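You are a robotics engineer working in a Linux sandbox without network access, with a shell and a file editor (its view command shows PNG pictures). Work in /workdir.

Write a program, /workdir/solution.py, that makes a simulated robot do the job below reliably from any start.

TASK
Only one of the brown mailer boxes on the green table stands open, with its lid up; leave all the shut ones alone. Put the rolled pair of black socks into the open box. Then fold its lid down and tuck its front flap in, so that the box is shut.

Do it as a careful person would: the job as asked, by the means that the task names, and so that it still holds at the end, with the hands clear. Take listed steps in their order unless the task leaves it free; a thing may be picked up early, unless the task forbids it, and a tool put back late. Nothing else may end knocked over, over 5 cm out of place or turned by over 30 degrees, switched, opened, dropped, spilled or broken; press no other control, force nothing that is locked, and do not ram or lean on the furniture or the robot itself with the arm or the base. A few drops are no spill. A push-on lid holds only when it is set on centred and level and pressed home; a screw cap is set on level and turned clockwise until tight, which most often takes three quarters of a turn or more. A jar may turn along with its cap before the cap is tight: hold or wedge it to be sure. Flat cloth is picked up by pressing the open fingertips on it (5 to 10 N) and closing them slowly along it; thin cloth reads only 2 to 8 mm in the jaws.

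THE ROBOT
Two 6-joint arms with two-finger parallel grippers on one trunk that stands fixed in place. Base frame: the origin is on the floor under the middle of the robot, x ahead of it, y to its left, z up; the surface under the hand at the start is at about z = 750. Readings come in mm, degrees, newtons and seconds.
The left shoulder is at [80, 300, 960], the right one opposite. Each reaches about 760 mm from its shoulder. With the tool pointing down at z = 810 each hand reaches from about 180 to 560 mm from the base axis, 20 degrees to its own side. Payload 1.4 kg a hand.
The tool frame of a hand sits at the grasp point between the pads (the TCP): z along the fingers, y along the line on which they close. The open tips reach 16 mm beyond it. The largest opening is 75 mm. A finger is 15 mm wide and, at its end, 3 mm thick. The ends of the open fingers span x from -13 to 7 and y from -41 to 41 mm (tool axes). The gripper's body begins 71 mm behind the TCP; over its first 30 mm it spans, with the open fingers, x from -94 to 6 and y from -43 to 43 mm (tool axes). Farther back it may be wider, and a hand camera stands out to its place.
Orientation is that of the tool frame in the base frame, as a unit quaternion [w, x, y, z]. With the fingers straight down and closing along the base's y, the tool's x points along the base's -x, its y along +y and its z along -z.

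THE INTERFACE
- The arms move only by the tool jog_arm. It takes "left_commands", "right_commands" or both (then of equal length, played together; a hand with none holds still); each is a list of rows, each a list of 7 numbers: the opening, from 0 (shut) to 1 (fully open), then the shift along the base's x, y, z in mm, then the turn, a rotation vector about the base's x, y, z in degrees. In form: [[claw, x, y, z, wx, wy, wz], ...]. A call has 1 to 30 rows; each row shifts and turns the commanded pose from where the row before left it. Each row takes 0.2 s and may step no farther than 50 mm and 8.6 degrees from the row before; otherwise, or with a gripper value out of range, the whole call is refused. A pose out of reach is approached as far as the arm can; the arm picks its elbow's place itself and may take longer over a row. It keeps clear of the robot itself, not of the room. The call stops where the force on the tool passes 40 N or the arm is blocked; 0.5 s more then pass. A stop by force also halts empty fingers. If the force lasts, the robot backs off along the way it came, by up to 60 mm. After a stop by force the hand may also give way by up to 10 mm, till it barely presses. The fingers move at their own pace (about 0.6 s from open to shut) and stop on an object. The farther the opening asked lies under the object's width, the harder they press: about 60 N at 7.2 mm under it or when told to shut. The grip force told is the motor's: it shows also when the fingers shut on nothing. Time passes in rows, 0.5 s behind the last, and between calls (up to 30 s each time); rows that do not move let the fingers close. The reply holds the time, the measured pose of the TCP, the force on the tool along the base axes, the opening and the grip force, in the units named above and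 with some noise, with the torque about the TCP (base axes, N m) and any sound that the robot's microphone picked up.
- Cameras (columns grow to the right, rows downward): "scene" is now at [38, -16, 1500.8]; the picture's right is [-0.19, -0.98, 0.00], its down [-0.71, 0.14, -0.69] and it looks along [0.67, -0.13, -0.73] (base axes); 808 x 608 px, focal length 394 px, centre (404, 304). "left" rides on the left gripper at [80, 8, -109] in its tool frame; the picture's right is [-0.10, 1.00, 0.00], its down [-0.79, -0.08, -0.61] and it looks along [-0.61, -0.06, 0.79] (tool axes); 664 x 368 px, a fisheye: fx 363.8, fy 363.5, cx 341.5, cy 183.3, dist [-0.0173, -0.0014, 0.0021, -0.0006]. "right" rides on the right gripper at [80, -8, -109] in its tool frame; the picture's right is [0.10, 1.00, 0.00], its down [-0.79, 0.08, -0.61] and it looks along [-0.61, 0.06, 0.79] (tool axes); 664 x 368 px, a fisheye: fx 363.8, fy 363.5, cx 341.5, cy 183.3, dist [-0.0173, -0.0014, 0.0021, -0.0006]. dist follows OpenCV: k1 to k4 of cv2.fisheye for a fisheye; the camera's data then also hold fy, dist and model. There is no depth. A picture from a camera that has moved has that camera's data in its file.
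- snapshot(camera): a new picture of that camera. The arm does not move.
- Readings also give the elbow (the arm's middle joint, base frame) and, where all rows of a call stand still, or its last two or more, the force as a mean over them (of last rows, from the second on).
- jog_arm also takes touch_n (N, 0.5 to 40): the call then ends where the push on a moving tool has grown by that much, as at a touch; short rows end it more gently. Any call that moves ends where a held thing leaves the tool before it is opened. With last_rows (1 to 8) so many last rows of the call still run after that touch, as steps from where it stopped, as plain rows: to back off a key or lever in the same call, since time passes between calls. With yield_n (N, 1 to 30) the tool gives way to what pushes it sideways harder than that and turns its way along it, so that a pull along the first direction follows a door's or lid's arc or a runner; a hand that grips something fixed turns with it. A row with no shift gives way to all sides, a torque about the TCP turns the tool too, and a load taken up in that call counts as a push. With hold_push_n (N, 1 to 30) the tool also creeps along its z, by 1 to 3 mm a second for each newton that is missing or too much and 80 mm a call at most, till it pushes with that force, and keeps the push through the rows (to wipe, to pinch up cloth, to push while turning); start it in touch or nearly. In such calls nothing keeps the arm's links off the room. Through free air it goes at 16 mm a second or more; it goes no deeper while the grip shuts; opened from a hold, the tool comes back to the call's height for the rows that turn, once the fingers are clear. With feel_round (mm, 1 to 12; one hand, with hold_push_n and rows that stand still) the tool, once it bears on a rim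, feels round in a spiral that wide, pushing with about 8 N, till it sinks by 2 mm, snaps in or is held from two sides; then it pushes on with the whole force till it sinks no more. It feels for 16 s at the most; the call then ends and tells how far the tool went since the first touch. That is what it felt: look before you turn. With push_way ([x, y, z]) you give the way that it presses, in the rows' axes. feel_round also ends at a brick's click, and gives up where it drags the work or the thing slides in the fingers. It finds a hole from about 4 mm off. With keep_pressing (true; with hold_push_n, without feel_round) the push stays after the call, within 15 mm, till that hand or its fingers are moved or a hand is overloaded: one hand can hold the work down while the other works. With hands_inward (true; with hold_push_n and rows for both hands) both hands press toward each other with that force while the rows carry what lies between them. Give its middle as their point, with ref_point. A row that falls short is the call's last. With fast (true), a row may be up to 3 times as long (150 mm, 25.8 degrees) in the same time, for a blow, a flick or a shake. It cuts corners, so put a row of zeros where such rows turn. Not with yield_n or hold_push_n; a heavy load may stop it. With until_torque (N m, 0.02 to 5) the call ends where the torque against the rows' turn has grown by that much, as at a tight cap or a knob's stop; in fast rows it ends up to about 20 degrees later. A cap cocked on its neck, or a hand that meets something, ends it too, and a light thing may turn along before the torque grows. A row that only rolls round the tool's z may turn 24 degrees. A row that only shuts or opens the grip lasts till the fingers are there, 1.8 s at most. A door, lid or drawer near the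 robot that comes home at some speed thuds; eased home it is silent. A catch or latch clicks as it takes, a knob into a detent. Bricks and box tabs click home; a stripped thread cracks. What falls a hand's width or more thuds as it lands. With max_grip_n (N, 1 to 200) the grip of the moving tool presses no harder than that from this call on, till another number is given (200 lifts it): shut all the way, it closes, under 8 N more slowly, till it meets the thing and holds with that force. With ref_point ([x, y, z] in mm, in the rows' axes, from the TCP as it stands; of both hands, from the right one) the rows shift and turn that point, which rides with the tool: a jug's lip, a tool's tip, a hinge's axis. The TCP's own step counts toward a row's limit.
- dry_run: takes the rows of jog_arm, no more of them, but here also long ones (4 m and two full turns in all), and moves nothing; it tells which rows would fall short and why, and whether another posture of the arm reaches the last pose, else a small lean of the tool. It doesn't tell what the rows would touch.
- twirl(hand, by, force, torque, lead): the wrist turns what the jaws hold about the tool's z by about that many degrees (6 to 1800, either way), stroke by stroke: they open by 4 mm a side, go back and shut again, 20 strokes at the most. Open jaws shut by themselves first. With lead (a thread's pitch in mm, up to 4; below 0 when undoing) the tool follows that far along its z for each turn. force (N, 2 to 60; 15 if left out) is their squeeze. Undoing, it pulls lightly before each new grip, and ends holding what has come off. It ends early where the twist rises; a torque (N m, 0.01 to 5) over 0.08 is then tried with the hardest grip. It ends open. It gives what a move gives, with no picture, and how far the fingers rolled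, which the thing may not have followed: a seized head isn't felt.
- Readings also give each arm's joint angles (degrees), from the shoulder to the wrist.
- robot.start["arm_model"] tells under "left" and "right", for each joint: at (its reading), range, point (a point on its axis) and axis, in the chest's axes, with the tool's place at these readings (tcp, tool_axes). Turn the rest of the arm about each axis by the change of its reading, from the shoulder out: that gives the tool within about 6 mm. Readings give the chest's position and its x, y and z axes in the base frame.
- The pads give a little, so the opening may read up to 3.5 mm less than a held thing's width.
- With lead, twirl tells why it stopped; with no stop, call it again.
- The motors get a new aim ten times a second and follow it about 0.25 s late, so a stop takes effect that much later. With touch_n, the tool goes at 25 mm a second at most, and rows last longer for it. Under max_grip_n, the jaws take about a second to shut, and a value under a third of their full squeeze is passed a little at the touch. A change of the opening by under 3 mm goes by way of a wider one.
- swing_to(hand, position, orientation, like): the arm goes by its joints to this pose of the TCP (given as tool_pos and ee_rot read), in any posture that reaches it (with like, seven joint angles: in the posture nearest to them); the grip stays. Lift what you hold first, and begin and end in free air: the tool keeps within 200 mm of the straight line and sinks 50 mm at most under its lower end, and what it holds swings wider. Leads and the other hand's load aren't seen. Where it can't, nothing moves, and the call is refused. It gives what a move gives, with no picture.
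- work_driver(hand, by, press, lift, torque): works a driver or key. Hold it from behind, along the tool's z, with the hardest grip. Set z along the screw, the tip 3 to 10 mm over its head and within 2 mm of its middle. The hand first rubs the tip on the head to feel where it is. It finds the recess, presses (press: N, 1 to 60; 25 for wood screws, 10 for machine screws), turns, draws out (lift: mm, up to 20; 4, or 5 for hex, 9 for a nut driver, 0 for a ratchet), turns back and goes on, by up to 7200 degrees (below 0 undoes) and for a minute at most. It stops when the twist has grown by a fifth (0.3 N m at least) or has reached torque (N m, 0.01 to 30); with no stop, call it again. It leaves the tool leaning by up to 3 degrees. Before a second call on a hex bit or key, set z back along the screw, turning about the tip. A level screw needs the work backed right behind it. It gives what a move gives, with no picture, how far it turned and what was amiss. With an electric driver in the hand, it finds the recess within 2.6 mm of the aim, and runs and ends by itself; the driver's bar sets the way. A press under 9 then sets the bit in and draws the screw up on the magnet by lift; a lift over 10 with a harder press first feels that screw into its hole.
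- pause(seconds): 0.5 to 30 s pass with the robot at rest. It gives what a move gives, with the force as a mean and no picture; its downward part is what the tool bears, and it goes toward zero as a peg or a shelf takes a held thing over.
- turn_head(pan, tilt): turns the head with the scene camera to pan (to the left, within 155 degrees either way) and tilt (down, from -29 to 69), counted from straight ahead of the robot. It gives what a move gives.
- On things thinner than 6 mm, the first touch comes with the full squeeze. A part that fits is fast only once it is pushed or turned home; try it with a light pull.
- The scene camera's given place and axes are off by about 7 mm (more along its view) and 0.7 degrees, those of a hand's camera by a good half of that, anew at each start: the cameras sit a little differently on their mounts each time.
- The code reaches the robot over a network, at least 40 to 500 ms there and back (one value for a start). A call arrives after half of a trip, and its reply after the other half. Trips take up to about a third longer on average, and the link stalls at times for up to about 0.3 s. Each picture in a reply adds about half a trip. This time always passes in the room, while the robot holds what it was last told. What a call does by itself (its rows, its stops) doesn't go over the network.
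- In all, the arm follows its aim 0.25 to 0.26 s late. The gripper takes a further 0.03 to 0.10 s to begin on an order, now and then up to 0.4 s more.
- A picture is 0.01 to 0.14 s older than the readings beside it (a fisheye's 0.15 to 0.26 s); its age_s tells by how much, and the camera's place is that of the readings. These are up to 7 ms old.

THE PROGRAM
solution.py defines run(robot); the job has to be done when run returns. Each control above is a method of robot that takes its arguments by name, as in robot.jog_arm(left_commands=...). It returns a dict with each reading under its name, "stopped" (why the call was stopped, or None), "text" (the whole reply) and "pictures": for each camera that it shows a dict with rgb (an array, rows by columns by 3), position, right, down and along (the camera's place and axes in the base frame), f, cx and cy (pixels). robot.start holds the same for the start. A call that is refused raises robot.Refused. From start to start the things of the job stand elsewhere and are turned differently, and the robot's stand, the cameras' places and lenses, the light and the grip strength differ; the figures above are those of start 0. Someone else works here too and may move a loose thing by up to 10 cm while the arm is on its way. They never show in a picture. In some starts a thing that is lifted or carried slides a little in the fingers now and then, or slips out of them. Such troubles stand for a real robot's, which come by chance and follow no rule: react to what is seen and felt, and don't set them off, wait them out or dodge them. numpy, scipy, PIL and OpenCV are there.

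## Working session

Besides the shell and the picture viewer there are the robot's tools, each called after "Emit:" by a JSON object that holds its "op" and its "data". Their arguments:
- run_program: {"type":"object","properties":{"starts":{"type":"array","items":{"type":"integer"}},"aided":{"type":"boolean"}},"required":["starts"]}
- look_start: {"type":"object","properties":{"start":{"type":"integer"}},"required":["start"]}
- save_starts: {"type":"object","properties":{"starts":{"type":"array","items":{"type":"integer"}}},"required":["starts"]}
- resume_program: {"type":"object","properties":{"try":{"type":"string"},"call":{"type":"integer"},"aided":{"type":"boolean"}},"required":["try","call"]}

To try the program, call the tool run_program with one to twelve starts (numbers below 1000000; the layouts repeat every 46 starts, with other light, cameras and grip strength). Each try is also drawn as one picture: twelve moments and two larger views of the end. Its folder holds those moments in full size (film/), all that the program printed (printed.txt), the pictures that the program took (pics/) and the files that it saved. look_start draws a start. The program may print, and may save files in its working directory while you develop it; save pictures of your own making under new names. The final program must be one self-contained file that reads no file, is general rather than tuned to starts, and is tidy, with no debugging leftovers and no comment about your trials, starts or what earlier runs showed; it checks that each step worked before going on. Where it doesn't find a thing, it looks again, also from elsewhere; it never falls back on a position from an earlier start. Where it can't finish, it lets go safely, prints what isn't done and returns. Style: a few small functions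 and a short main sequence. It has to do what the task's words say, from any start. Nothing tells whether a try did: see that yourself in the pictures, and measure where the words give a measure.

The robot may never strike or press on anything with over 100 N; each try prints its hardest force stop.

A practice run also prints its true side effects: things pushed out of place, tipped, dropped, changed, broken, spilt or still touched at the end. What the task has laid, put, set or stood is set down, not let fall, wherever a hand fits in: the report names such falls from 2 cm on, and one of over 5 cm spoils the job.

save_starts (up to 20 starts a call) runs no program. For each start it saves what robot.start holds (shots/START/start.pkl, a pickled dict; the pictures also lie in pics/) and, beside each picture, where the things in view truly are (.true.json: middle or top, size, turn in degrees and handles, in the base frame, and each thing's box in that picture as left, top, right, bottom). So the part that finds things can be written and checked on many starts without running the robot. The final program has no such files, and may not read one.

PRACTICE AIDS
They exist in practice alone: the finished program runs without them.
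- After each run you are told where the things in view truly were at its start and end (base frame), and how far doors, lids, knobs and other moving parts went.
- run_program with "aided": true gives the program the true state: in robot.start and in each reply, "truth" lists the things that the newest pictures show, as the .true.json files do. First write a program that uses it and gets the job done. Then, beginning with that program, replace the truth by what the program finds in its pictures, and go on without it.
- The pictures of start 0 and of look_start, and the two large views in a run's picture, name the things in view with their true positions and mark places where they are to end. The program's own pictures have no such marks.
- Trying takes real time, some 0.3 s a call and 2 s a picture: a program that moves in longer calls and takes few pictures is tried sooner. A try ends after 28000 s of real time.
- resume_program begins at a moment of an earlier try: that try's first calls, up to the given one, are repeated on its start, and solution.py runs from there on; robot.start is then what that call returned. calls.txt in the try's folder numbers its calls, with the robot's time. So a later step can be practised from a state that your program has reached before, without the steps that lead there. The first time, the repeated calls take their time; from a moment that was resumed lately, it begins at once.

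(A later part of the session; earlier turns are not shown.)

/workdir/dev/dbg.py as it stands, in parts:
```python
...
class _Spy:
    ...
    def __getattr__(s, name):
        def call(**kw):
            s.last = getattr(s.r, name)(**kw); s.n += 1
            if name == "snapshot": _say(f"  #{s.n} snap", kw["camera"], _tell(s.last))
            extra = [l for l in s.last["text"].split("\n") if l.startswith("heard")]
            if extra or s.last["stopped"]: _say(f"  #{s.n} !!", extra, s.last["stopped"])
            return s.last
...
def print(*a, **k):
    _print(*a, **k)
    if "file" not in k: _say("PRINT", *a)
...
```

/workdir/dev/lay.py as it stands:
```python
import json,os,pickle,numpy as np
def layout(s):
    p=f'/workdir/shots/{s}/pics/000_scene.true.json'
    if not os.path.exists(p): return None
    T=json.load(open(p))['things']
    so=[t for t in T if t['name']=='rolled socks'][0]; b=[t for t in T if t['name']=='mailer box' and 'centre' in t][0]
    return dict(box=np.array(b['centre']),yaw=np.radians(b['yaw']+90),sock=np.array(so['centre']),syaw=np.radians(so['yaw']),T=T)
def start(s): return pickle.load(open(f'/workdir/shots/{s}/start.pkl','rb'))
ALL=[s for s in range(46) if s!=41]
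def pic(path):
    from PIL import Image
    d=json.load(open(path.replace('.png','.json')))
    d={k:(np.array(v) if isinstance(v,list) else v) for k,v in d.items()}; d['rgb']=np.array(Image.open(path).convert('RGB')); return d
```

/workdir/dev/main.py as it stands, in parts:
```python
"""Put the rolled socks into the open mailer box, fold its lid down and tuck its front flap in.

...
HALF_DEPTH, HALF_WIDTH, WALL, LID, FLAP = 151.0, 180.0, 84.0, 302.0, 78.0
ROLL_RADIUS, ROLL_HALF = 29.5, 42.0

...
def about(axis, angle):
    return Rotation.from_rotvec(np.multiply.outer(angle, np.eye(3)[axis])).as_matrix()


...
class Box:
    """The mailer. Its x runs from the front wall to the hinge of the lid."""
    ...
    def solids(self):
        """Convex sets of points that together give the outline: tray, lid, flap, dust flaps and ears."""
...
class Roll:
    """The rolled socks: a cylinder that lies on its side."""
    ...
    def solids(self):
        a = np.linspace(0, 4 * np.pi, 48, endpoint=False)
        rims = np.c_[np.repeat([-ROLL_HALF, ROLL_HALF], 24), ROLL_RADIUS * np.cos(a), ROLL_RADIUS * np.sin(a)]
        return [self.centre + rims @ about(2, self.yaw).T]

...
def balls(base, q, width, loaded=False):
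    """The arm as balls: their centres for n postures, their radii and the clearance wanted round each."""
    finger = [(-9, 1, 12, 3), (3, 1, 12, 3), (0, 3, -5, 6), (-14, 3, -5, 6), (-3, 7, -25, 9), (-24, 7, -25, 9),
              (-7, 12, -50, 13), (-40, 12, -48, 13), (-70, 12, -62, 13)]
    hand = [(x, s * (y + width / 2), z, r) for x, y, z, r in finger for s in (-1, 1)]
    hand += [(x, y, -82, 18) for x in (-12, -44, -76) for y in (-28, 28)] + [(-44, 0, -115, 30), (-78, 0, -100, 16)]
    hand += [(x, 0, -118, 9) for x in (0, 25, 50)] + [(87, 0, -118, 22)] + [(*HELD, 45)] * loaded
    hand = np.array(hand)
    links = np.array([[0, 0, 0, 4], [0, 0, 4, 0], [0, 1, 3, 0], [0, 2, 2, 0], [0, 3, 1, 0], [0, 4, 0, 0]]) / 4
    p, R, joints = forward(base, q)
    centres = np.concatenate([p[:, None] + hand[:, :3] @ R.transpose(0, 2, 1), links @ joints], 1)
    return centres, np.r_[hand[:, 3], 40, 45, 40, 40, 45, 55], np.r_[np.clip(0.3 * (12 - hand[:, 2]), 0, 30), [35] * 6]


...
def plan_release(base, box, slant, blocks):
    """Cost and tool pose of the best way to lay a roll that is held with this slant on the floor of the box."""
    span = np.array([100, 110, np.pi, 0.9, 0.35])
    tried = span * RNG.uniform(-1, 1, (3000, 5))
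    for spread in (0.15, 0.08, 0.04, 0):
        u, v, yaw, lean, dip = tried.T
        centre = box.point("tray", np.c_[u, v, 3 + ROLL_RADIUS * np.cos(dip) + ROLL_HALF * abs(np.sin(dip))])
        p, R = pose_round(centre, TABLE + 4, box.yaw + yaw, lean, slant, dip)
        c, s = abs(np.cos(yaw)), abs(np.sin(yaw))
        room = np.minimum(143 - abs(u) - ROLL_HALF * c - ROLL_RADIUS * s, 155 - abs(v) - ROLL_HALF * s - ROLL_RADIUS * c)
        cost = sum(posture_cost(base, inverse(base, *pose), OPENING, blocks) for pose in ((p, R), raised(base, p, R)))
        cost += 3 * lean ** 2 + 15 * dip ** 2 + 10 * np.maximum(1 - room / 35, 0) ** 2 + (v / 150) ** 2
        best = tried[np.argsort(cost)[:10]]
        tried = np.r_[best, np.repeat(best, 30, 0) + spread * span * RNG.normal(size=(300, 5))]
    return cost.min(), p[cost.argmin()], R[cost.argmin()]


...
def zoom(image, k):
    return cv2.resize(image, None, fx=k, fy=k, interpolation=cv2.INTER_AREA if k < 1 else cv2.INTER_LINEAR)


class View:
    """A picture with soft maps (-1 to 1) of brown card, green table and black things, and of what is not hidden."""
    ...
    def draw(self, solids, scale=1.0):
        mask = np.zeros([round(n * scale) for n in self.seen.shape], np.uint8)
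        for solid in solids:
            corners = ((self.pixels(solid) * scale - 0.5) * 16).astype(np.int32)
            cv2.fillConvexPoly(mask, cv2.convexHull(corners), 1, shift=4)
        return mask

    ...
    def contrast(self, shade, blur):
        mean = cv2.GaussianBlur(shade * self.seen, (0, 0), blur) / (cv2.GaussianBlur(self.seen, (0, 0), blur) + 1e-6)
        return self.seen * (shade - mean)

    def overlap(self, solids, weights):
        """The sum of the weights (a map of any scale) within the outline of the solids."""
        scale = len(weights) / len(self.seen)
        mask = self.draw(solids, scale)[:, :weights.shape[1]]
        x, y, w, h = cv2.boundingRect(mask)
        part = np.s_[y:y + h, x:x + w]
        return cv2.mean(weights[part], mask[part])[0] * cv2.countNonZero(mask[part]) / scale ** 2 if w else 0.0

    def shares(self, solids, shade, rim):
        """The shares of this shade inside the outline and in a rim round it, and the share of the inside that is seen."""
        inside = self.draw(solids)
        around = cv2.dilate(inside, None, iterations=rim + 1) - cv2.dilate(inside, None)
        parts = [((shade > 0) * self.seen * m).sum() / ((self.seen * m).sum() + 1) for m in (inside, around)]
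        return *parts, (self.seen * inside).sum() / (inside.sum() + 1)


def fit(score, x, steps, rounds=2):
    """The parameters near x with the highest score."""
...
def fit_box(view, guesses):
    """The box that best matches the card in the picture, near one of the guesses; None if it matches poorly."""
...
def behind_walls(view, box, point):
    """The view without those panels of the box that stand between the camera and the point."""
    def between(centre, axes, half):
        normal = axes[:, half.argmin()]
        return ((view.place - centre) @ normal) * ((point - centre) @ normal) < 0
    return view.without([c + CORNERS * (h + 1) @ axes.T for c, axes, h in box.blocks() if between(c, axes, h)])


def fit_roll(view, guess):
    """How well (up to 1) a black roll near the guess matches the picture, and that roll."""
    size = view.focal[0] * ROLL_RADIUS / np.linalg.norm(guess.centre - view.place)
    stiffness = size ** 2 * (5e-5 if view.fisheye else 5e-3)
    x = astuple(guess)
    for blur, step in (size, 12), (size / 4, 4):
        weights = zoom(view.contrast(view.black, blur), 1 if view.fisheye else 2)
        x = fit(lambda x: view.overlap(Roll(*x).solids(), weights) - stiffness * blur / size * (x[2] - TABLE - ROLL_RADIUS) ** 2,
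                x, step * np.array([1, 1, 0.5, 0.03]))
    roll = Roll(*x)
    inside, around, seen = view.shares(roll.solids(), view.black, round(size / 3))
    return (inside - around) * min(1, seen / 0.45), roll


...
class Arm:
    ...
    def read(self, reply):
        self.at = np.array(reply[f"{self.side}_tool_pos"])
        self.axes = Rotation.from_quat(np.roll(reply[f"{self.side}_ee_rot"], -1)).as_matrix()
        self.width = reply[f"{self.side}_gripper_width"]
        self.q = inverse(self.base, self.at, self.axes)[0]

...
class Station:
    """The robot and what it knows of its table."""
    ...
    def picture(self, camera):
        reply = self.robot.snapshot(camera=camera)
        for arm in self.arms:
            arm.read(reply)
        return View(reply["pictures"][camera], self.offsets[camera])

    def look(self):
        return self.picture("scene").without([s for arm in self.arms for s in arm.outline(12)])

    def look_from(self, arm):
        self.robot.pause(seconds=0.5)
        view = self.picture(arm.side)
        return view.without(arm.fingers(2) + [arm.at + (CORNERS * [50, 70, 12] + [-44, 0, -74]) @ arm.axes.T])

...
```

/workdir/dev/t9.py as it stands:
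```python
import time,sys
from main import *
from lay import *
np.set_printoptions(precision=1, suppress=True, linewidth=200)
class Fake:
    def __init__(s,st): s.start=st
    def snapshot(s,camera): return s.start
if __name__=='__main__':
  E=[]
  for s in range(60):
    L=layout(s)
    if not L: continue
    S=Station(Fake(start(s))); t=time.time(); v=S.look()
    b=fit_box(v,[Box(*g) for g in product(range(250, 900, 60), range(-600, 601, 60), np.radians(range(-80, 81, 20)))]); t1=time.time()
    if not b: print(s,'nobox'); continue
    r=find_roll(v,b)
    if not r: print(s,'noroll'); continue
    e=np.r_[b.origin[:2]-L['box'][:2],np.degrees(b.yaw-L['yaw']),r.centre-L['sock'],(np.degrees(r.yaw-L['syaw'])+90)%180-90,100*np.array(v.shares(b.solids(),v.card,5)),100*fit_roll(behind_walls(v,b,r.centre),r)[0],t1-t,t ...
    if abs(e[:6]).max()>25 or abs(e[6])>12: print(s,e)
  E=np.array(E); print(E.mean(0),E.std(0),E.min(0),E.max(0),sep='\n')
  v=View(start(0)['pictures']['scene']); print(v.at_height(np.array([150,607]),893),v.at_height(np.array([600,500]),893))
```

View /workdir/start0/pics/000_scene.png

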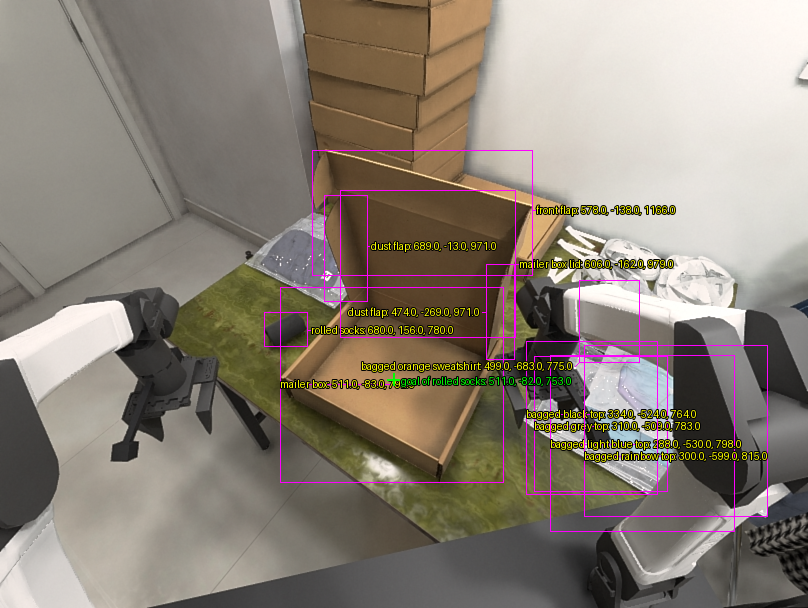

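View /workdir/runs/007_start0/film.png

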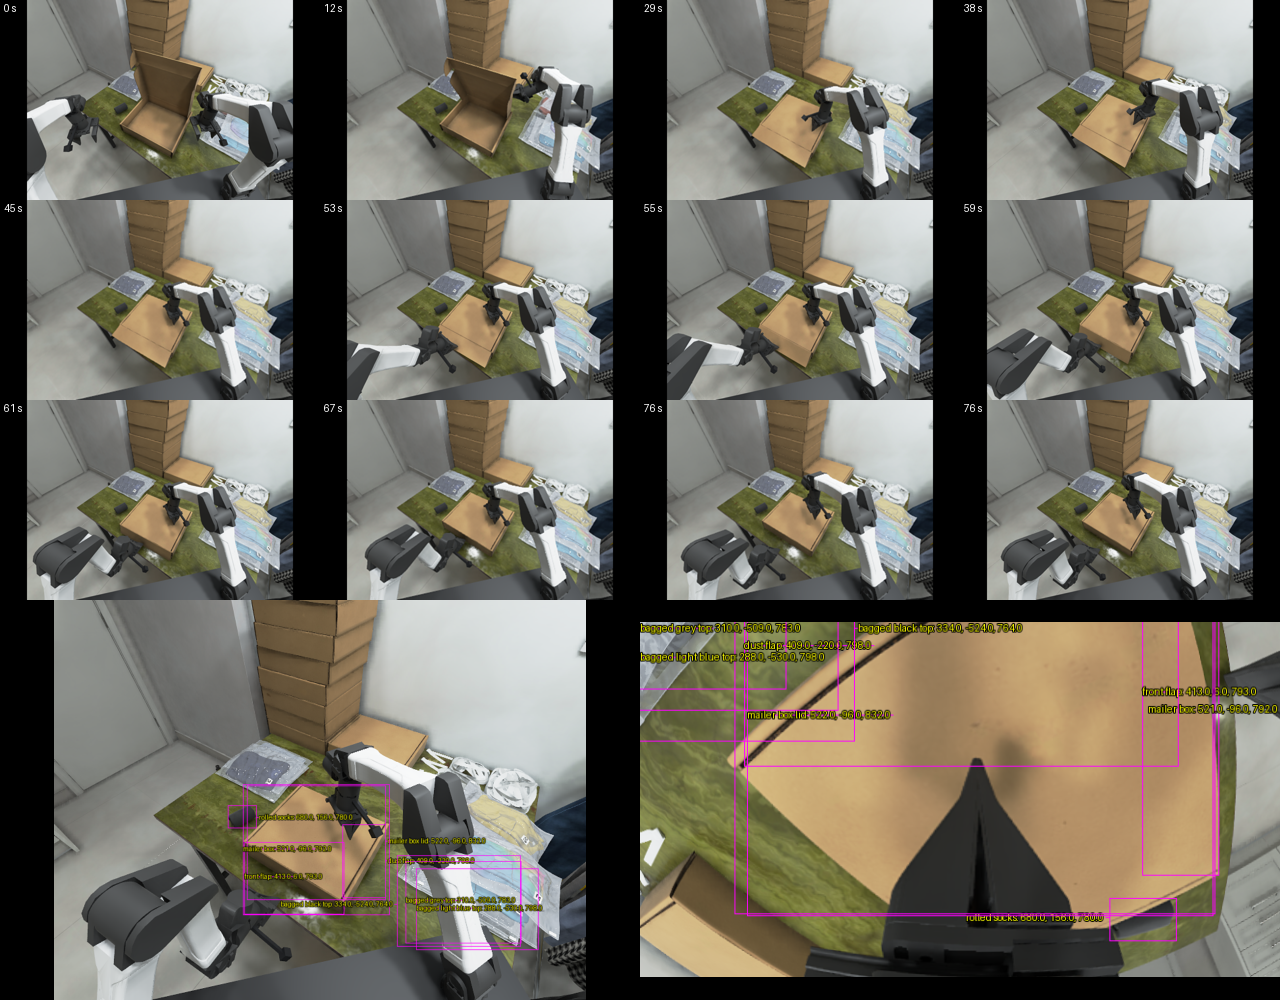

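```bash
cd /workdir/dev; cat > t11.py <<'EOF'
from t9 import *
for s in range(0,46):
    L=layout(s)
    if L: print(s,[ (t['size'],t['foot_top_z'],t['tilt'],t['yaw']) for t in L['T'] if t['name']=='rolled socks'],end=' ')
print()
# hand-camera views that show the socks
out=[]
for s in range(60):
    for cam in ('left','right'):
        p=f'/workdir/shots/{s}/pics/000_{cam}.true.json'
        if not os.path.exists(p): continue
        T=[t for t in json.load(open(p))['things'] if t['name']=='rolled socks']
        if T: print(s,cam,T[0]['box']); out.append(p.replace('.true.json','.png'))
open('/tmp/l.txt','w').write(' '.join(out))
EOF
python3 t11.py
```

```text
0 [([85.0, 70.0, 59.0], [750.0, 809.0], 0, 118.0)] 1 [([85.0, 70.0, 59.0], [750.0, 809.0], 0, 166.0)] 2 [([85.0, 70.0, 59.0], [750.0, 809.0], 0, 136.0)] 3 [([85.0, 70.0, 59.0], [750.0, 809.0], 0, -22.0)] 4 [([85.0, 70.0, 59.0], [750.0, 809.0], 0, 138.0)] 5 [([85.0, 70.0, 59.0], [750.0, 809.0], 0, 30.0)] 6 [([85.0, 70.0, 59.0], [750.0, 809.0], 0, 45.0)] 7 [([85.0, 70.0, 59.0], [750.0, 809.0], 0, -48.0)] 8 [([85.0, 70.0, 59.0], [750.0, 809.0], 0, -132.0)] 9 [([85.0, 70.0, 59.0], [750.0, 809.0], 0, 128.0)] 10 [([85.0, 70.0, 59.0], [750.0, 809.0], 0, 159.0)] 11 [([85.0, 70.0, 59.0], [750.0, 809.0], 0, 172.0)] 12 [([85.0, 70.0, 59.0], [750.0, 809.0], 0, 162.0)] 13 [([85.0, 70.0, 59.0], [750.0, 809.0], 0, -71.0)] 14 [([85.0, 70.0, 59.0], [750.0, 809.0], 0, 24.0)] 15 [([85.0, 70.0, 59.0], [750.0, 809.0], 0, 79.0)] 16 [([85.0, 70.0, 59.0], [750.0, 809.0], 0, 85.0)] 17 [([85.0, 70.0, 59.0], [750.0, 809.0], 0, -26.0)] 18 [([85.0, 70.0, 59.0], [750.0, 809.0], 0, -28.0)] 19 [([85.0, 70.0, 59.0], [750.0, 809.0], 0, -2.0)] 20 [([85.0, 70.0, 59.0], [750.0, 809.0], 0, -14.0)] 21 [([85.0, 70.0, 59.0], [750.0, 809.0], 0, 125.0)] 22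 [([85.0, 70.0, 59.0], [750.0, 809.0], 0, -112.0)] 23 [([85.0, 70.0, 59.0], [750.0, 809.0], 0, -109.0)] 24 [([85.0, 70.0, 59.0], [750.0, 809.0], 0, -91.0)] 25 [([85.0, 70.0, 59.0], [750.0, 809.0], 0, -34.0)] 26 [([85.0, 70.0, 59.0], [750.0, 809.0], 0, 37.0)] 27 [([85.0, 70.0, 59.0], [750.0, 809.0], 0, -108.0)] 28 [([85.0, 70.0, 59.0], [750.0, 809.0], 0, 48.0)] 29 [([85.0, 70.0, 59.0], [750.0, 809.0], 0, 151.0)] 30 [([85.0, 70.0, 59.0], [750.0, 809.0], 0, -134.0)] 31 [([85.0, 70.0, 59.0], [750.0, 809.0], 0, -105.0)] 32 [([85.0, 70.0, 59.0], [750.0, 809.0], 0, -166.0)] 33 [([85.0, 70.0, 59.0], [750.0, 809.0], 0, -112.0)] 34 [([85.0, 70.0, 59.0], [750.0, 809.0], 0, -67.0)] 35 [([85.0, 70.0, 59.0], [750.0, 809.0], 0, 85.0)] 36 [([85.0, 70.0, 59.0], [750.0, 809.0], 0, 93.0)] 37 [([85.0, 70.0, 59.0], [750.0, 809.0], 0, 63.0)] 38 [([85.0, 70.0, 59.0], [750.0, 809.0], 0, 141.0)] 39 [([85.0, 70.0, 59.0], [750.0, 809.0], 0, 53.0)] 40 [([85.0, 70.0, 59.0], [750.0, 809.0], 0, -5.0)] 42 [([85.0, 70.0, 59.0], [750.0, 809.0], 0, 101.0)] 43 [([85.0, 70.0, 59.0], [750.0, 809.0], 0, 41.0)] 44 [([85.0, 70.0, 59.0], [750.0, 809.0], 0, 127.0)] 45 [([85.0, 70.0, 59.0], [750.0, 809.0], 0, -54.0)] 
0 left [263, 296, 295, 337]
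0 right [570, 334, 616, 360]Traceback (most recent call last):
  File "/workdir/dev/t11.py", line 13, in <module>
    if T: print(s,cam,T[0]['box']); out.append(p.replace('.true.json','.png'))
                      ~~~~^^^^^^^
KeyError: 'box'
```

```bash
cd /workdir/dev; python3 - <<'EOF'
s=open('main.py').read()
s=s.replace("""    centres = np.concatenate([p[:, None] + hand[:, :3] @ R.transpose(0, 2, 1), links @ joints], 1)
    return centres, np.r_[hand[:, 3], 40, 45, 40, 40, 45, 55], np.r_[np.clip(0.3 * (12 - hand[:, 2]), 0, 30), [35] * 6]
""","""    motor = joints[:, 3] - 45 * (R @ about(2, -np.atleast_2d(q)[:, 5]))[:, :, 0]
    centres = np.concatenate([p[:, None] + hand[:, :3] @ R.transpose(0, 2, 1), motor[:, None], links @ joints], 1)
    return centres, np.r_[hand[:, 3], 36, 40, 45, 40, 40, 45, 55], np.r_[np.clip(0.3 * (12 - hand[:, 2]), 0, 30), [35] * 7]
""")
open('main.py','w').write(s)
EOF
cat main.py dbg.py > ../solution.py
```

```text
(no output)
```

Emit:
{"op": "run_program", "data": {"starts": [0], "aided": true}}

```text
start 0: the program crashed; ended at 1 s after 1 calls; force stops 0; side effects: none; picture: runs/008_start0/film.png
truly, at the start (base frame, mm): rolled socks middle [680.0, 156.0, 780.0], turned 118.0 degrees; mailer box top [511.0, -82.0, 753.0], turned -130.0 degrees; mailer box lid middle [606.0, -162.0, 979.0], turned to 79.9 degrees (shut 0.0, open 112.0); front flap middle [578.0, -138.0, 1166.0], turned to 90.0 degrees (shut 0.0, open 90.0); dust flap middle [474.0, -269.0, 971.0], turned to 0.0 degrees (shut 0.0, open 60.0); bagged grey top middle [310.0, -509.0, 783.0], turned -136.0 degrees; bagged light blue top middle [288.0, -530.0, 798.0], turned -133.0 degrees; bagged black top middle [334.0, -524.0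, 764.0], turned -137.0 degrees; bagged rainbow top middle [300.0, -599.0, 815.0], turned -138.0 degrees; mailer box middle [511.0, -83.0, 792.0], turned -130.0 degrees; dust flap middle [689.0, -13.0, 971.0], turned to 0.0 degrees (shut 0.0, open 60.0); bagged orange sweatshirt middle [499.0, -683.0, 775.0], turned -138.0 degrees
truly, at the end (base frame, mm): rolled socks middle [680.0, 156.0, 780.0], turned 118.0 degrees; mailer box top [511.0, -82.0, 753.0], turned -130.0 degrees; mailer box lid middle [606.0, -162.0, 979.0], turned to 79.9 degrees (shut 0.0, open 112.0); front flap middle [578.0, -138.0, 1166.0], turned to 90.0 degrees (shut 0.0, open 90.0); dust flap middle [474.0, -269.0, 971.0], turned to 0.0 degrees (shut 0.0, open 60.0); bagged grey top middle [310.0, -509.0, 783.0], turned -136.0 degrees; bagged light blue top middle [288.0, -530.0, 798.0], turned -133.0 degrees; bagged black top middle [334.0, -524.0, 764.0], turned -137.0 degrees; bagged rainbow top middle [300.0, -599.0, 815.0], turned -138.0 degrees; mailer box middle [511.0, -83.0, 792.0], turned -130.0 degrees; dust flap middle [689.0, -13.0, 971.0], turned to 0.0 degrees (shut 0.0, open 60.0); bagged orange sweatshirt middle [499.0, -683.0, 775.0], turned -138.0 degrees
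truly, parts that move: mailer box lid turns from 0 (shut) to 112 (open) degrees: 79.9 at the start, 79.9 to 79.9 on the way, 79.9 at the end; front flap turns from 0 (shut) to 90 (open) degrees: 90 at the start, 90 to 90 on the way, 90 at the end; dust flap turns from 0 (shut) to 60 (open) degrees: 0 at the start, 0 to 0 on the way, 0 at the end; dust flap turns from 0 (shut) to 60 (open) degrees: 0 at the start, 0 to 0 on the way, 0 at the end
Traceback (most recent call last):
  File "solution.py", line 821, in run
    _run(_Spy(robot))
    ~~~~^^^^^^^^^^^^^
  File "solution.py", line 774, in run
    if not attempt(step, station, tries):
           ~~~~~~~^^^^^^^^^^^^^^^^^^^^^^
  File "solution.py", line 761, in attempt
    step(station)
    ~~~~^^^^^^^^^
  File "solution.py", line 802, in g
    t = _time.process_time(); r = f(*a, **k); m = show(r, *a)
                                  ~^^^^^^^^^
  File "solution.py", line 564, in find_box
    station.box = fit_box(station.look(), guesses)
                          ~~~~~~~~~~~~^^
  File "solution.py", line 517, in look
    return self.picture("scene").without([s for arm in self.arms for s in arm.outline(12)])
           ~~~~~~~~~~~~^^^^^^^^^
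  File "solution.py", line 513, in picture
    arm.read(reply)
    ~~~~~~~~^^^^^^^
  File "solution.py", line 432, in read
    self.at = np.array(reply[f"{self.side}_tool_pos"])
                       ~~~~~^^^^^^^^^^^^^^^^^^^^^^^^^
KeyError: 'left_tool_pos'
```

```bash
cd /workdir/dev; python3 - <<'EOF'
s=open('main.py').read()
s=s.replace("""        reply = self.robot.snapshot(camera=camera)
        for arm in self.arms:
            arm.read(reply)
        return View(reply["pictures"][camera], self.offsets[camera])
""","""        reply = self.robot.pause(seconds=0.5)
        for arm in self.arms:
            arm.read(reply)
        return View(self.robot.snapshot(camera=camera)["pictures"][camera], self.offsets[camera])
""")
s=s.replace("""        self.robot.pause(seconds=0.5)
        view = self.picture(arm.side)
""","""        view = self.picture(arm.side)
""")
open('main.py','w').write(s)
s=open('dbg.py').read()
s=s.replace('s.last["stopped"]','s.last.get("stopped")')
open('dbg.py','w').write(s)
s=open('t9.py').read()
s=s.replace("    def snapshot(s,camera): return s.start\n","    def snapshot(s,camera): return s.start\n    def pause(s,seconds): return s.start\n")
open('t9.py','w').write(s)
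EOF
cat main.py dbg.py > ../solution.py
```

```text
(no output)
```

Emit:
{"op": "run_program", "data": {"starts": [0], "aided": true}}

```text
start 0: the program crashed; ended at 80 s after 34 calls; force stops 0; side effects: none; picture: runs/009_start0/film.png
truly, at the start (base frame, mm): rolled socks middle [680.0, 156.0, 780.0], turned 118.0 degrees; mailer box top [511.0, -82.0, 753.0], turned -130.0 degrees; mailer box lid middle [606.0, -162.0, 979.0], turned to 79.9 degrees (shut 0.0, open 112.0); front flap middle [578.0, -138.0, 1166.0], turned to 90.0 degrees (shut 0.0, open 90.0); dust flap middle [474.0, -269.0, 971.0], turned to 0.0 degrees (shut 0.0, open 60.0); bagged grey top middle [310.0, -509.0, 783.0], turned -136.0 degrees; bagged light blue top middle [288.0, -530.0, 798.0], turned -133.0 degrees; bagged black top middle [334.0, -524.0, 764.0], turned -137.0 degrees; bagged rainbow top middle [300.0, -599.0, 815.0], turned -138.0 degrees; mailer box middle [511.0, -83.0, 792.0], turned -130.0 degrees; dust flap middle [689.0, -13.0, 971.0], turned to 0.0 degrees (shut 0.0, open 60.0); bagged orange sweatshirt middle [499.0, -683.0, 775.0], turned -138.0 degrees
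truly, at the end (base frame, mm): rolled socks middle [652.0, 199.0, 774.0]; mailer box top [511.0, -82.0, 753.0], turned -130.0 degrees; mailer box lid middle [606.0, -162.0, 979.0], turned to 79.9 degrees (shut 0.0, open 112.0); front flap middle [578.0, -138.0, 1166.0], turned to 90.0 degrees (shut 0.0, open 90.0); bagged light blue top middle [288.0, -530.0, 798.0], turned -133.0 degrees; bagged grey top middle [310.0, -509.0, 783.0], turned -136.0 degrees; bagged rainbow top middle [300.0, -599.0, 815.0], turned -138.0 degrees; bagged black top middle [334.0, -524.0, 764.0], turned -137.0 degrees; dust flap middle [474.0, -269.0, 971.0], turned to 0.0 degrees (shut 0.0, open 60.0); dust flap middle [689.0, -13.0, 971.0], turned to 0.0 degrees (shut 0.0, open 60.0); bagged navy top middle [950.0, 77.0, 782.0], turned -133.0 degrees; mailer box middle [511.0, -83.0, 792.0], turned -130.0 degrees; bagged checked shirt middle [999.0, 49.0, 763.0], turned -134.0 degrees; bagged yellow top middle [475.0, -724.0, 797.0], turned -147.0 degrees; bagged orange sweatshirt middle [499.0, -683.0, 775.0], turned -138.0 degrees
truly, parts that move: mailer box lid turns from 0 (shut) to 112 (open) degrees: 79.9 at the start, 79.9 to 79.9 on the way, 79.9 at the end; front flap turns from 0 (shut) to 90 (open) degrees: 90 at the start, 90 to 90 on the way, 90 at the end; dust flap turns from 0 (shut) to 60 (open) degrees: 0 at the start, 0 to 0 on the way, 0 at the end; dust flap turns from 0 (shut) to 60 (open) degrees: 0 at the start, 0 to 0 on the way, 0 at the end; dust flap turns from 0 (shut) to 60 (open) degrees: 0 at the start, 0 to 0 on the way, 0 at the end
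, line 820, in run
    _run(_Spy(robot))
    ~~~~^^^^^^^^^^^^^
  File "solution.py", line 773, in run
    if not attempt(step, station, tries):
           ~~~~~~~^^^^^^^^^^^^^^^^^^^^^^
  File "solution.py", line 760, in attempt
    step(station)
    ~~~~^^^^^^^^^
  File "solution.py", line 801, in g
    t = _time.process_time(); r = f(*a, **k); m = show(r, *a)
                                  ~^^^^^^^^^
  File "solution.py", line 670, in stow_socks
    pick_up(station, arm, slant, roll)
    ~~~~~~~^^^^^^^^^^^^^^^^^^^^^^^^^^^
  File "solution.py", line 801, in g
    t = _time.process_time(); r = f(*a, **k); m = show(r, *a)
                                  ~^^^^^^^^^
  File "solution.py", line 635, in pick_up
    arm.settle(p - distance * R[:, 2], R, tries=1)
    ~~~~~~~~~~^^^^^^^^^^^^^^^^^^^^^^^^^^^^^^^^^^^^
  File "solution.py", line 472, in settle
    self.move((p + np.clip(self.p - self.at, -12, 12), R), speed=50)
    ~~~~~~~~~^^^^^^^^^^^^^^^^^^^^^^^^^^^^^^^^^^^^^^^^^^^^^^^^^^^^^^^
  File "solution.py", line 458, in move
    self.jog(rows)
    ~~~~~~~~^^^^^^
  File "solution.py", line 801, in g
    t = _time.process_time(); r = f(*a, **k); m = show(r, *a)
                                                  ~~~~^^^^^^^
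  File "solution.py", line 807, in <lambda>
    _wrap(Arm, "jog", lambda r, a, rows: f"#{a.robot.n} {a.side[0]} t={a.robot.last['time']} n={len(rows)} at={a.at} err={a.at - a.p} {np.degrees(Rotation.from_matrix(a.axes @ a.R.T).magnitude()):.1f} q={np.degrees(a.q).round().astype(int)} F={a.robot.last[a.side + '_wrist_force']} w={a.width} {_tell(a.robot.last)}")
                                                                                                                                                                                                                                                                                                        ~~~~~^^^^^^^^^^^^^^
  File "solution.py", line 785, in _tell
    return " ".join([f"{t['name'].split()[-2][0]}{t['name'].split()[-1][0]}={t['now']}" for t in T if 'now' in t and t['name'] != 'dust flap'] + [f"{t['name'].split()[-1]}={[int(c) for c in t['centre']]},{t['yaw']:.0f},{t['tilt']}" for t in T if t['name'] in ('mailer box', 'rolled socks') and 'centre' in t])
                                                                                                                                                                                                             ~^^^^^^^
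KeyError: 'yaw'
```

```bash
cd /workdir/dev; sed -i "s/{t\['yaw'\]:.0f},{t\['tilt'\]}/{t.get('yaw')},{t.get('tilt')}/" dbg.py; cat ../runs/009_start0/log.txt | cut -c1-230; ls ../runs/009_start0/pics
```

```text
camera_offset[0.2s] [-1.5  4.1  0.3]
camera_offset[0.2s] [-2.6 -1.9  0.1]
  #2 snap scene bl=79.9 ff=90.0 socks=[680, 156, 780],118,0 box=[511, -83, 792],-130,0
fit_box[1.0s] 514.3 -90.2 -129.6 lid 80.0 flap 90.0 [99.  31.  99.6]
jog[0.0s] #3 l t=4.1 n=3 at=[394.9 297.  933.3] err=[-2.4 -0.6 -6.7] 0.9 q=[ 0 25 85 71  0  0] F=[0.1, 0.8, -1.4] w=75.0 bl=79.9 ff=90.0 socks=[680, 156, 780],118,0 box=[511, -83, 792],-130,0
jog[0.0s] #4 l t=6.7 n=9 at=[232.9 417.2 987.5] err=[ 0.4 -0.8  0.6] 0.6 q=[ 34 -14 114  69   0   0] F=[1.5, 1.5, 2.7] w=75.0 bl=79.9 ff=90.0 socks=[680, 156, 780],118,0 box=[511, -83, 792],-130,0
jog[0.0s] #5 r t=7.9 n=3 at=[ 303.5 -299.8  936.4] err=[-2.7 -0.6 -3.6] 0.8 q=[  0   5 110  66   0   0] F=[-0.1, 0.7, -3.2] w=75.0 bl=79.9 ff=90.0 socks=[680, 156, 780],118,0 box=[511, -83, 792],-130,0
jog[0.0s] #6 r t=9.9 n=6 at=[ 233.6 -418.5  987.4] err=[ 1.1 -0.5  0.5] 0.3 q=[-34 -14 114  69   0   0] F=[0.5, 1.2, 0.6] w=75.0 bl=79.9 ff=90.0 socks=[680, 156, 780],118,0
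  #9 snap scene bl=79.9 ff=90.0 socks=[680, 156, 780],118,0
fit_box[0.5s] 514.1 -88.2 -129.9 lid 80.0 flap 90.0 [ 98.9  26.8 100. ]
find_box[2.1s] ========
cheapest[0.0s] reach over the box 0.0
jog[0.0s] #11 l t=26.1 n=57 at=[430.4  -0.1 896.5] err=[1.3 2.6 2.2] 1.1 q=[-20  40 124 -72  67   0] F=[0.9, 1.2, -0.6] w=0.0 bl=79.9 ff=90.0 socks=[680, 156, 780],118,0 box=[511, -83, 792],-130,0
  #13 snap scene bl=79.9 ff=90.0 socks=[680, 156, 780],118,0 box=[511, -83, 792],-130,0
camera_offset[0.1s] [-3.1  3.2  0. ]
jog[0.0s] #15 l t=37.9 n=45 at=[234.8 417.6 990.3] err=[ 2.3 -0.4  3.4] 1.2 q=[ 34 -15 114  69   0   0] F=[0.1, -1.6, 1.1] w=0.0 bl=79.9 ff=90.0 socks=[680, 156, 780],118,0
  #17 snap scene bl=79.9 ff=90.0 socks=[680, 156, 780],118,0
fit_box[0.4s] 510.0 -84.5 -129.9 lid 80.0 flap 90.0 [ 98.5  26.9 100. ]
align_camera[1.3s] ========
  #19 snap scene bl=79.9 ff=90.0 socks=[680, 156, 780],118,0
find_roll[2.5s] [681.5 154.4 778.2] 107 local [-21.7 293.3  28.2]
cheapest[0.0s] take the socks to the box 1.2
choose_grasp[0.5s] left -36
cheapest[0.0s] reach the socks 1.2
jog[0.0s] #20 l t=49.5 n=24 at=[661.6 182.2 926.7] err=[-3.4  3.6  3.1] 0.6 q=[-7 52 51 40 26 63] F=[1.7, 0.5, 0.4] w=75.0 bl=79.9 ff=90.0 socks=[680, 156, 780],118,0 box=[511, -83, 792],-130,0
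jog[0.0s] #21 l t=51.9 n=9 at=[652.3 192.9 842.5] err=[-0.8 -2.   5.9] 0.4 q=[-7 60 51 39 27 65] F=[-4.7, 0.3, 0.1] w=75.0 bl=79.9 ff=90.0 socks=[655, 201, 780],118,0 box=[511, -83, 792],-130,0
  #23 snap left bl=79.9 ff=90.0 socks=[655, 201, 780],118,0 box=[511, -83, 792],-130,0
fit_roll[0.2s] 0.99 [662.6 197.7 773.2] 116
PRINT stow_socks: the socks do not lie where they were seen
jog[0.0s] #24 l t=55.1 n=6 at=[652.3 193.  842.5] err=[-0.8 -1.9  5.9] 0.4 q=[-6 60 51 39 27 65] F=[-5.5, 0.1, 0.0] w=75.0 bl=79.9 ff=90.0 socks=[655, 201, 780],118,0 box=[511, -83, 792],-130,0
jog[0.0s] #25 l t=57.5 n=9 at=[636.4 213.4 977.3] err=[ -0.4   0.5 -11.3] 1.0 q=[-4 45 51 48 28 67] F=[3.6, -1.3, -1.1] w=75.0 bl=79.9 ff=90.0 socks=[655, 201, 780],118,0 box=[511, -83, 792],-130,0
jog[0.0s] #26 l t=63.1 n=24 at=[236.3 420.8 988.2] err=[3.8 2.8 1.3] 0.8 q=[ 35 -13 114  69   0   1] F=[3.9, 0.8, 3.1] w=75.0 bl=79.9 ff=90.0 socks=[655, 201, 780],118,0
jog[0.0s] #27 r t=64.9 n=6 at=[ 232.3 -417.8  986.8] err=[-0.2  0.2 -0.1] 0.3 q=[-34 -14 115  69   0   0] F=[1.1, 0.0, -0.2] w=75.0 bl=79.9 ff=90.0 socks=[655, 201, 780],118,0
let_go[0.2s] ========
  #29 snap scene bl=79.9 ff=90.0 socks=[655, 201, 780],118,0
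find_roll[2.0s] [656.  200.2 777.3] 111 local [-70.6 312.1  27.3]
cheapest[0.0s] take the socks to the box 0.8
choose_grasp[0.7s] left -30
cheapest[0.0s] reach the socks 0.8
jog[0.0s] #30 l t=74.5 n=24 at=[637.4 223.1 931.1] err=[-4.4  2.1  4.9] 0.5 q=[-5 51 48 51 23 62] F=[-14.8, 0.3, -2.9] w=75.0 bl=79.9 ff=90.0 socks=[655, 201, 780],118,0 box=[511, -83, 792],-130,0
jog[0.0s] #31 l t=76.9 n=9 at=[634.3 233.2 849.3] err=[ 0.9 -2.2  8.9] 0.9 q=[-4 60 46 51 23 63] F=[3.4, -1.3, 0.0] w=75.0 bl=79.9 ff=90.0 socks=[655, 201, 780],118,0 box=[511, -83, 792],-130,0
  #33 snap left bl=79.9 ff=90.0 socks=[655, 201, 780],118,0 box=[511, -83, 792],-130,0
fit_roll[0.1s] 0.89 [668.3 187.2 767.4] 117
cheapest[0.0s] reach the socks 12.1
000_left.json
000_left.png
000_right.json
000_right.png
000_scene.json
000_scene.png
002_scene.json
002_scene.png
010_scene.json
010_scene.png
016_scene.json
016_scene.png
021_scene.json
021_scene.png
023_scene.json
023_scene.png
028_left.json
028_left.png
036_scene.json
036_scene.png
041_left.json
041_left.png
```

View /workdir/runs/009_start0/film.png

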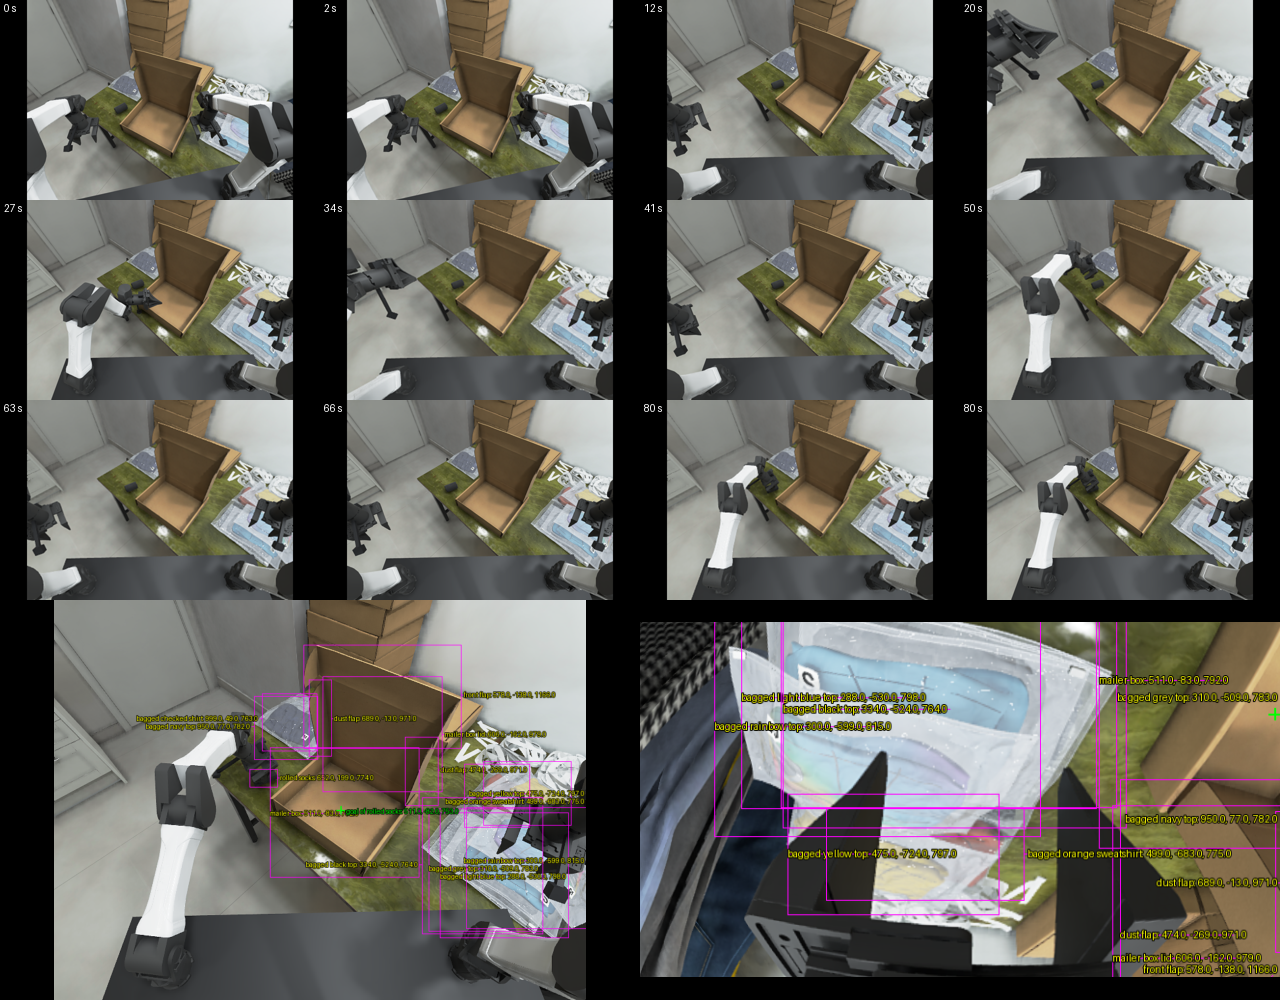

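```bash
cd /workdir/dev; python3 - <<'EOF'
from PIL import Image
import numpy as np
ims=[np.array(Image.open(f'../runs/009_start0/pics/{n}_left.png').convert('RGB')) for n in ('028','041')]
a=np.hstack(ims); b=(255*(a/255.)**0.5).astype(np.uint8)
Image.fromarray(np.vstack([a,b])).save('../pics/a.png')
EOF
```

```text
(no output)
```

View /workdir/pics/a.png

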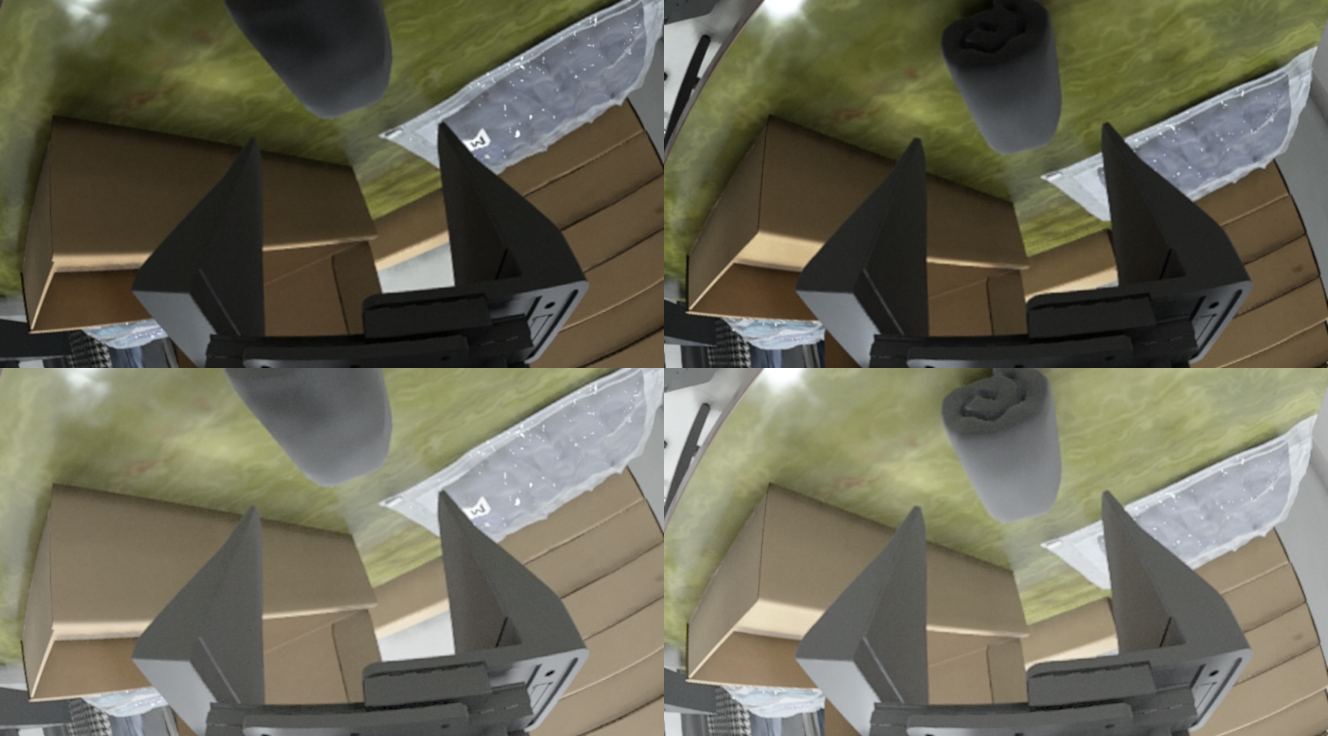

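```bash
cd /workdir/dev; cat > t11.py <<'EOF'
from t9 import *
def shape(c,yaw,h,ry,rz):
    a = np.linspace(0, 4 * np.pi, 48, endpoint=False)
    return [c + np.c_[np.repeat([-h, h], 24), ry * np.cos(a), rz * np.sin(a)] @ about(2, yaw).T]
D=[]
for s in range(60):
    L=layout(s)
    if not L: continue
    S=Station(Fake(start(s))); v=S.look(); b=Box(*L['box'][:2],L['yaw']); fb=fit_box(v,[b])
    v=behind_walls(v,fb,L['sock'])
    c=L['sock']+fb.origin-b.origin
    if v.shares(shape(c,L['syaw'],50,38,36),v.black,3)[2]<0.97: continue
    D.append((s,v,zoom(v.contrast(v.black,4),3),c,L['syaw']))
print(len(D))
x=np.array([42,26,24.]); C=[d[3] for d in D]
for it in range(3):
    C=[np.r_[fit(lambda y: v.overlap(shape(np.r_[y,750+x[2]],yaw,*x),w),c[:2],4),750+x[2]] for (s,v,w,_,yaw),c in zip(D,C)]
    x=fit(lambda x: sum(v.overlap(shape(c,yaw,*x),w) for (s,v,w,_,yaw),c in zip(D,C)),x,2,rounds=1); print(x)
E=np.array([c-d[3] for c,d in zip(C,D)]); print(E.mean(0),E.std(0)); E=np.array([(c-d[3])@about(2,d[4]) for c,d in zip(C,D)]); print(E.mean(0),E.std(0))
EOF
time python3 t11.py
```

```text
43
[40.8 27.  23.1]
[40.8 27.  23.1]
[40.8 27.  23.1]
[ 4.   3.7 -6.9] [6.6 4.2 0. ]
[-1.  -5.1 -6.9] [5.7 5.6 0. ]
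real	0m45.669s
user	0m44.610s
sys	0m1.745s
```

```bash
cd /workdir/dev; grep -n "ROLL_" main.py | cut -c1-170; python3 - <<'EOF'
s=open('main.py').read()
s=s.replace("ROLL_RADIUS, ROLL_HALF = 29.5, 42.0","ROLL_HALF, ROLL_WIDE, ROLL_HIGH = 41.0, 27.0, 23.5  # half the length, width and height of the rolled socks")
s=s.replace("ROLL_RADIUS * np.cos(a), ROLL_RADIUS * np.sin(a)","ROLL_WIDE * np.cos(a), ROLL_HIGH * np.sin(a)")
s=s.replace("ROLL_HALF * c - ROLL_RADIUS * s","ROLL_HALF * c - ROLL_WIDE * s").replace("ROLL_HALF * s - ROLL_RADIUS * c","ROLL_HALF * s - ROLL_WIDE * c")
s=s.replace("view.focal[0] * ROLL_RADIUS","view.focal[0] * ROLL_WIDE")
s=s.replace("ROLL_RADIUS","ROLL_HIGH")
open('main.py','w').write(s)
EOF
cat > t12.py <<'EOF'
from t9 import *
out=[]
for n in ('028','041'):
    v=View(pic(f'../runs/009_start0/pics/{n}_left.png'),np.array([-1.5,4.1,0.3]))
    v.seen[170:]=0; v.seen[120:,:275]=0; v.seen[110:,425:]=0
    m,r=fit_roll(v,Roll(655,201,774,np.radians(118))); print(m,r.centre,np.degrees(r.yaw))
    row=[]
    for im in (v.picture['rgb'].copy(),np.dstack([(v.black*v.seen+1)*127]*3).astype(np.uint8)):
        cv2.drawContours(im,cv2.findContours(v.draw(r.solids()),0,1)[0],-1,(255,0,0),1); row.append(im)
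    out.append(np.vstack(row))
cv2.imwrite('../pics/a.png',np.hstack(out)[:,:,::-1])
EOF
python3 t12.py
```

```text
17:ROLL_RADIUS, ROLL_HALF = 29.5, 42.0
116:        rims = np.c_[np.repeat([-ROLL_HALF, ROLL_HALF], 24), ROLL_RADIUS * np.cos(a), ROLL_RADIUS * np.sin(a)]
239:    p, R = pose_round(roll.centre, roll.z - ROLL_RADIUS, roll.yaw + skew, lean, slant)
252:        centre = box.point("tray", np.c_[u, v, 3 + ROLL_RADIUS * np.cos(dip) + ROLL_HALF * abs(np.sin(dip))])
255:        room = np.minimum(143 - abs(u) - ROLL_HALF * c - ROLL_RADIUS * s, 155 - abs(v) - ROLL_HALF * s - ROLL_RADIUS * c)
381:    size = view.focal[0] * ROLL_RADIUS / np.linalg.norm(guess.centre - view.place)
386:        x = fit(lambda x: view.overlap(Roll(*x).solids(), weights) - stiffness * blur / size * (x[2] - TABLE - ROLL_RADIUS) ** 2,
399:        centre = view.at_height(middle, TABLE + ROLL_RADIUS)
0.9844195 [659.2 205.2 783.7] 115.98240772045585
0.89047194 [661.7 199.5 780.5] 116.91148260624742
```

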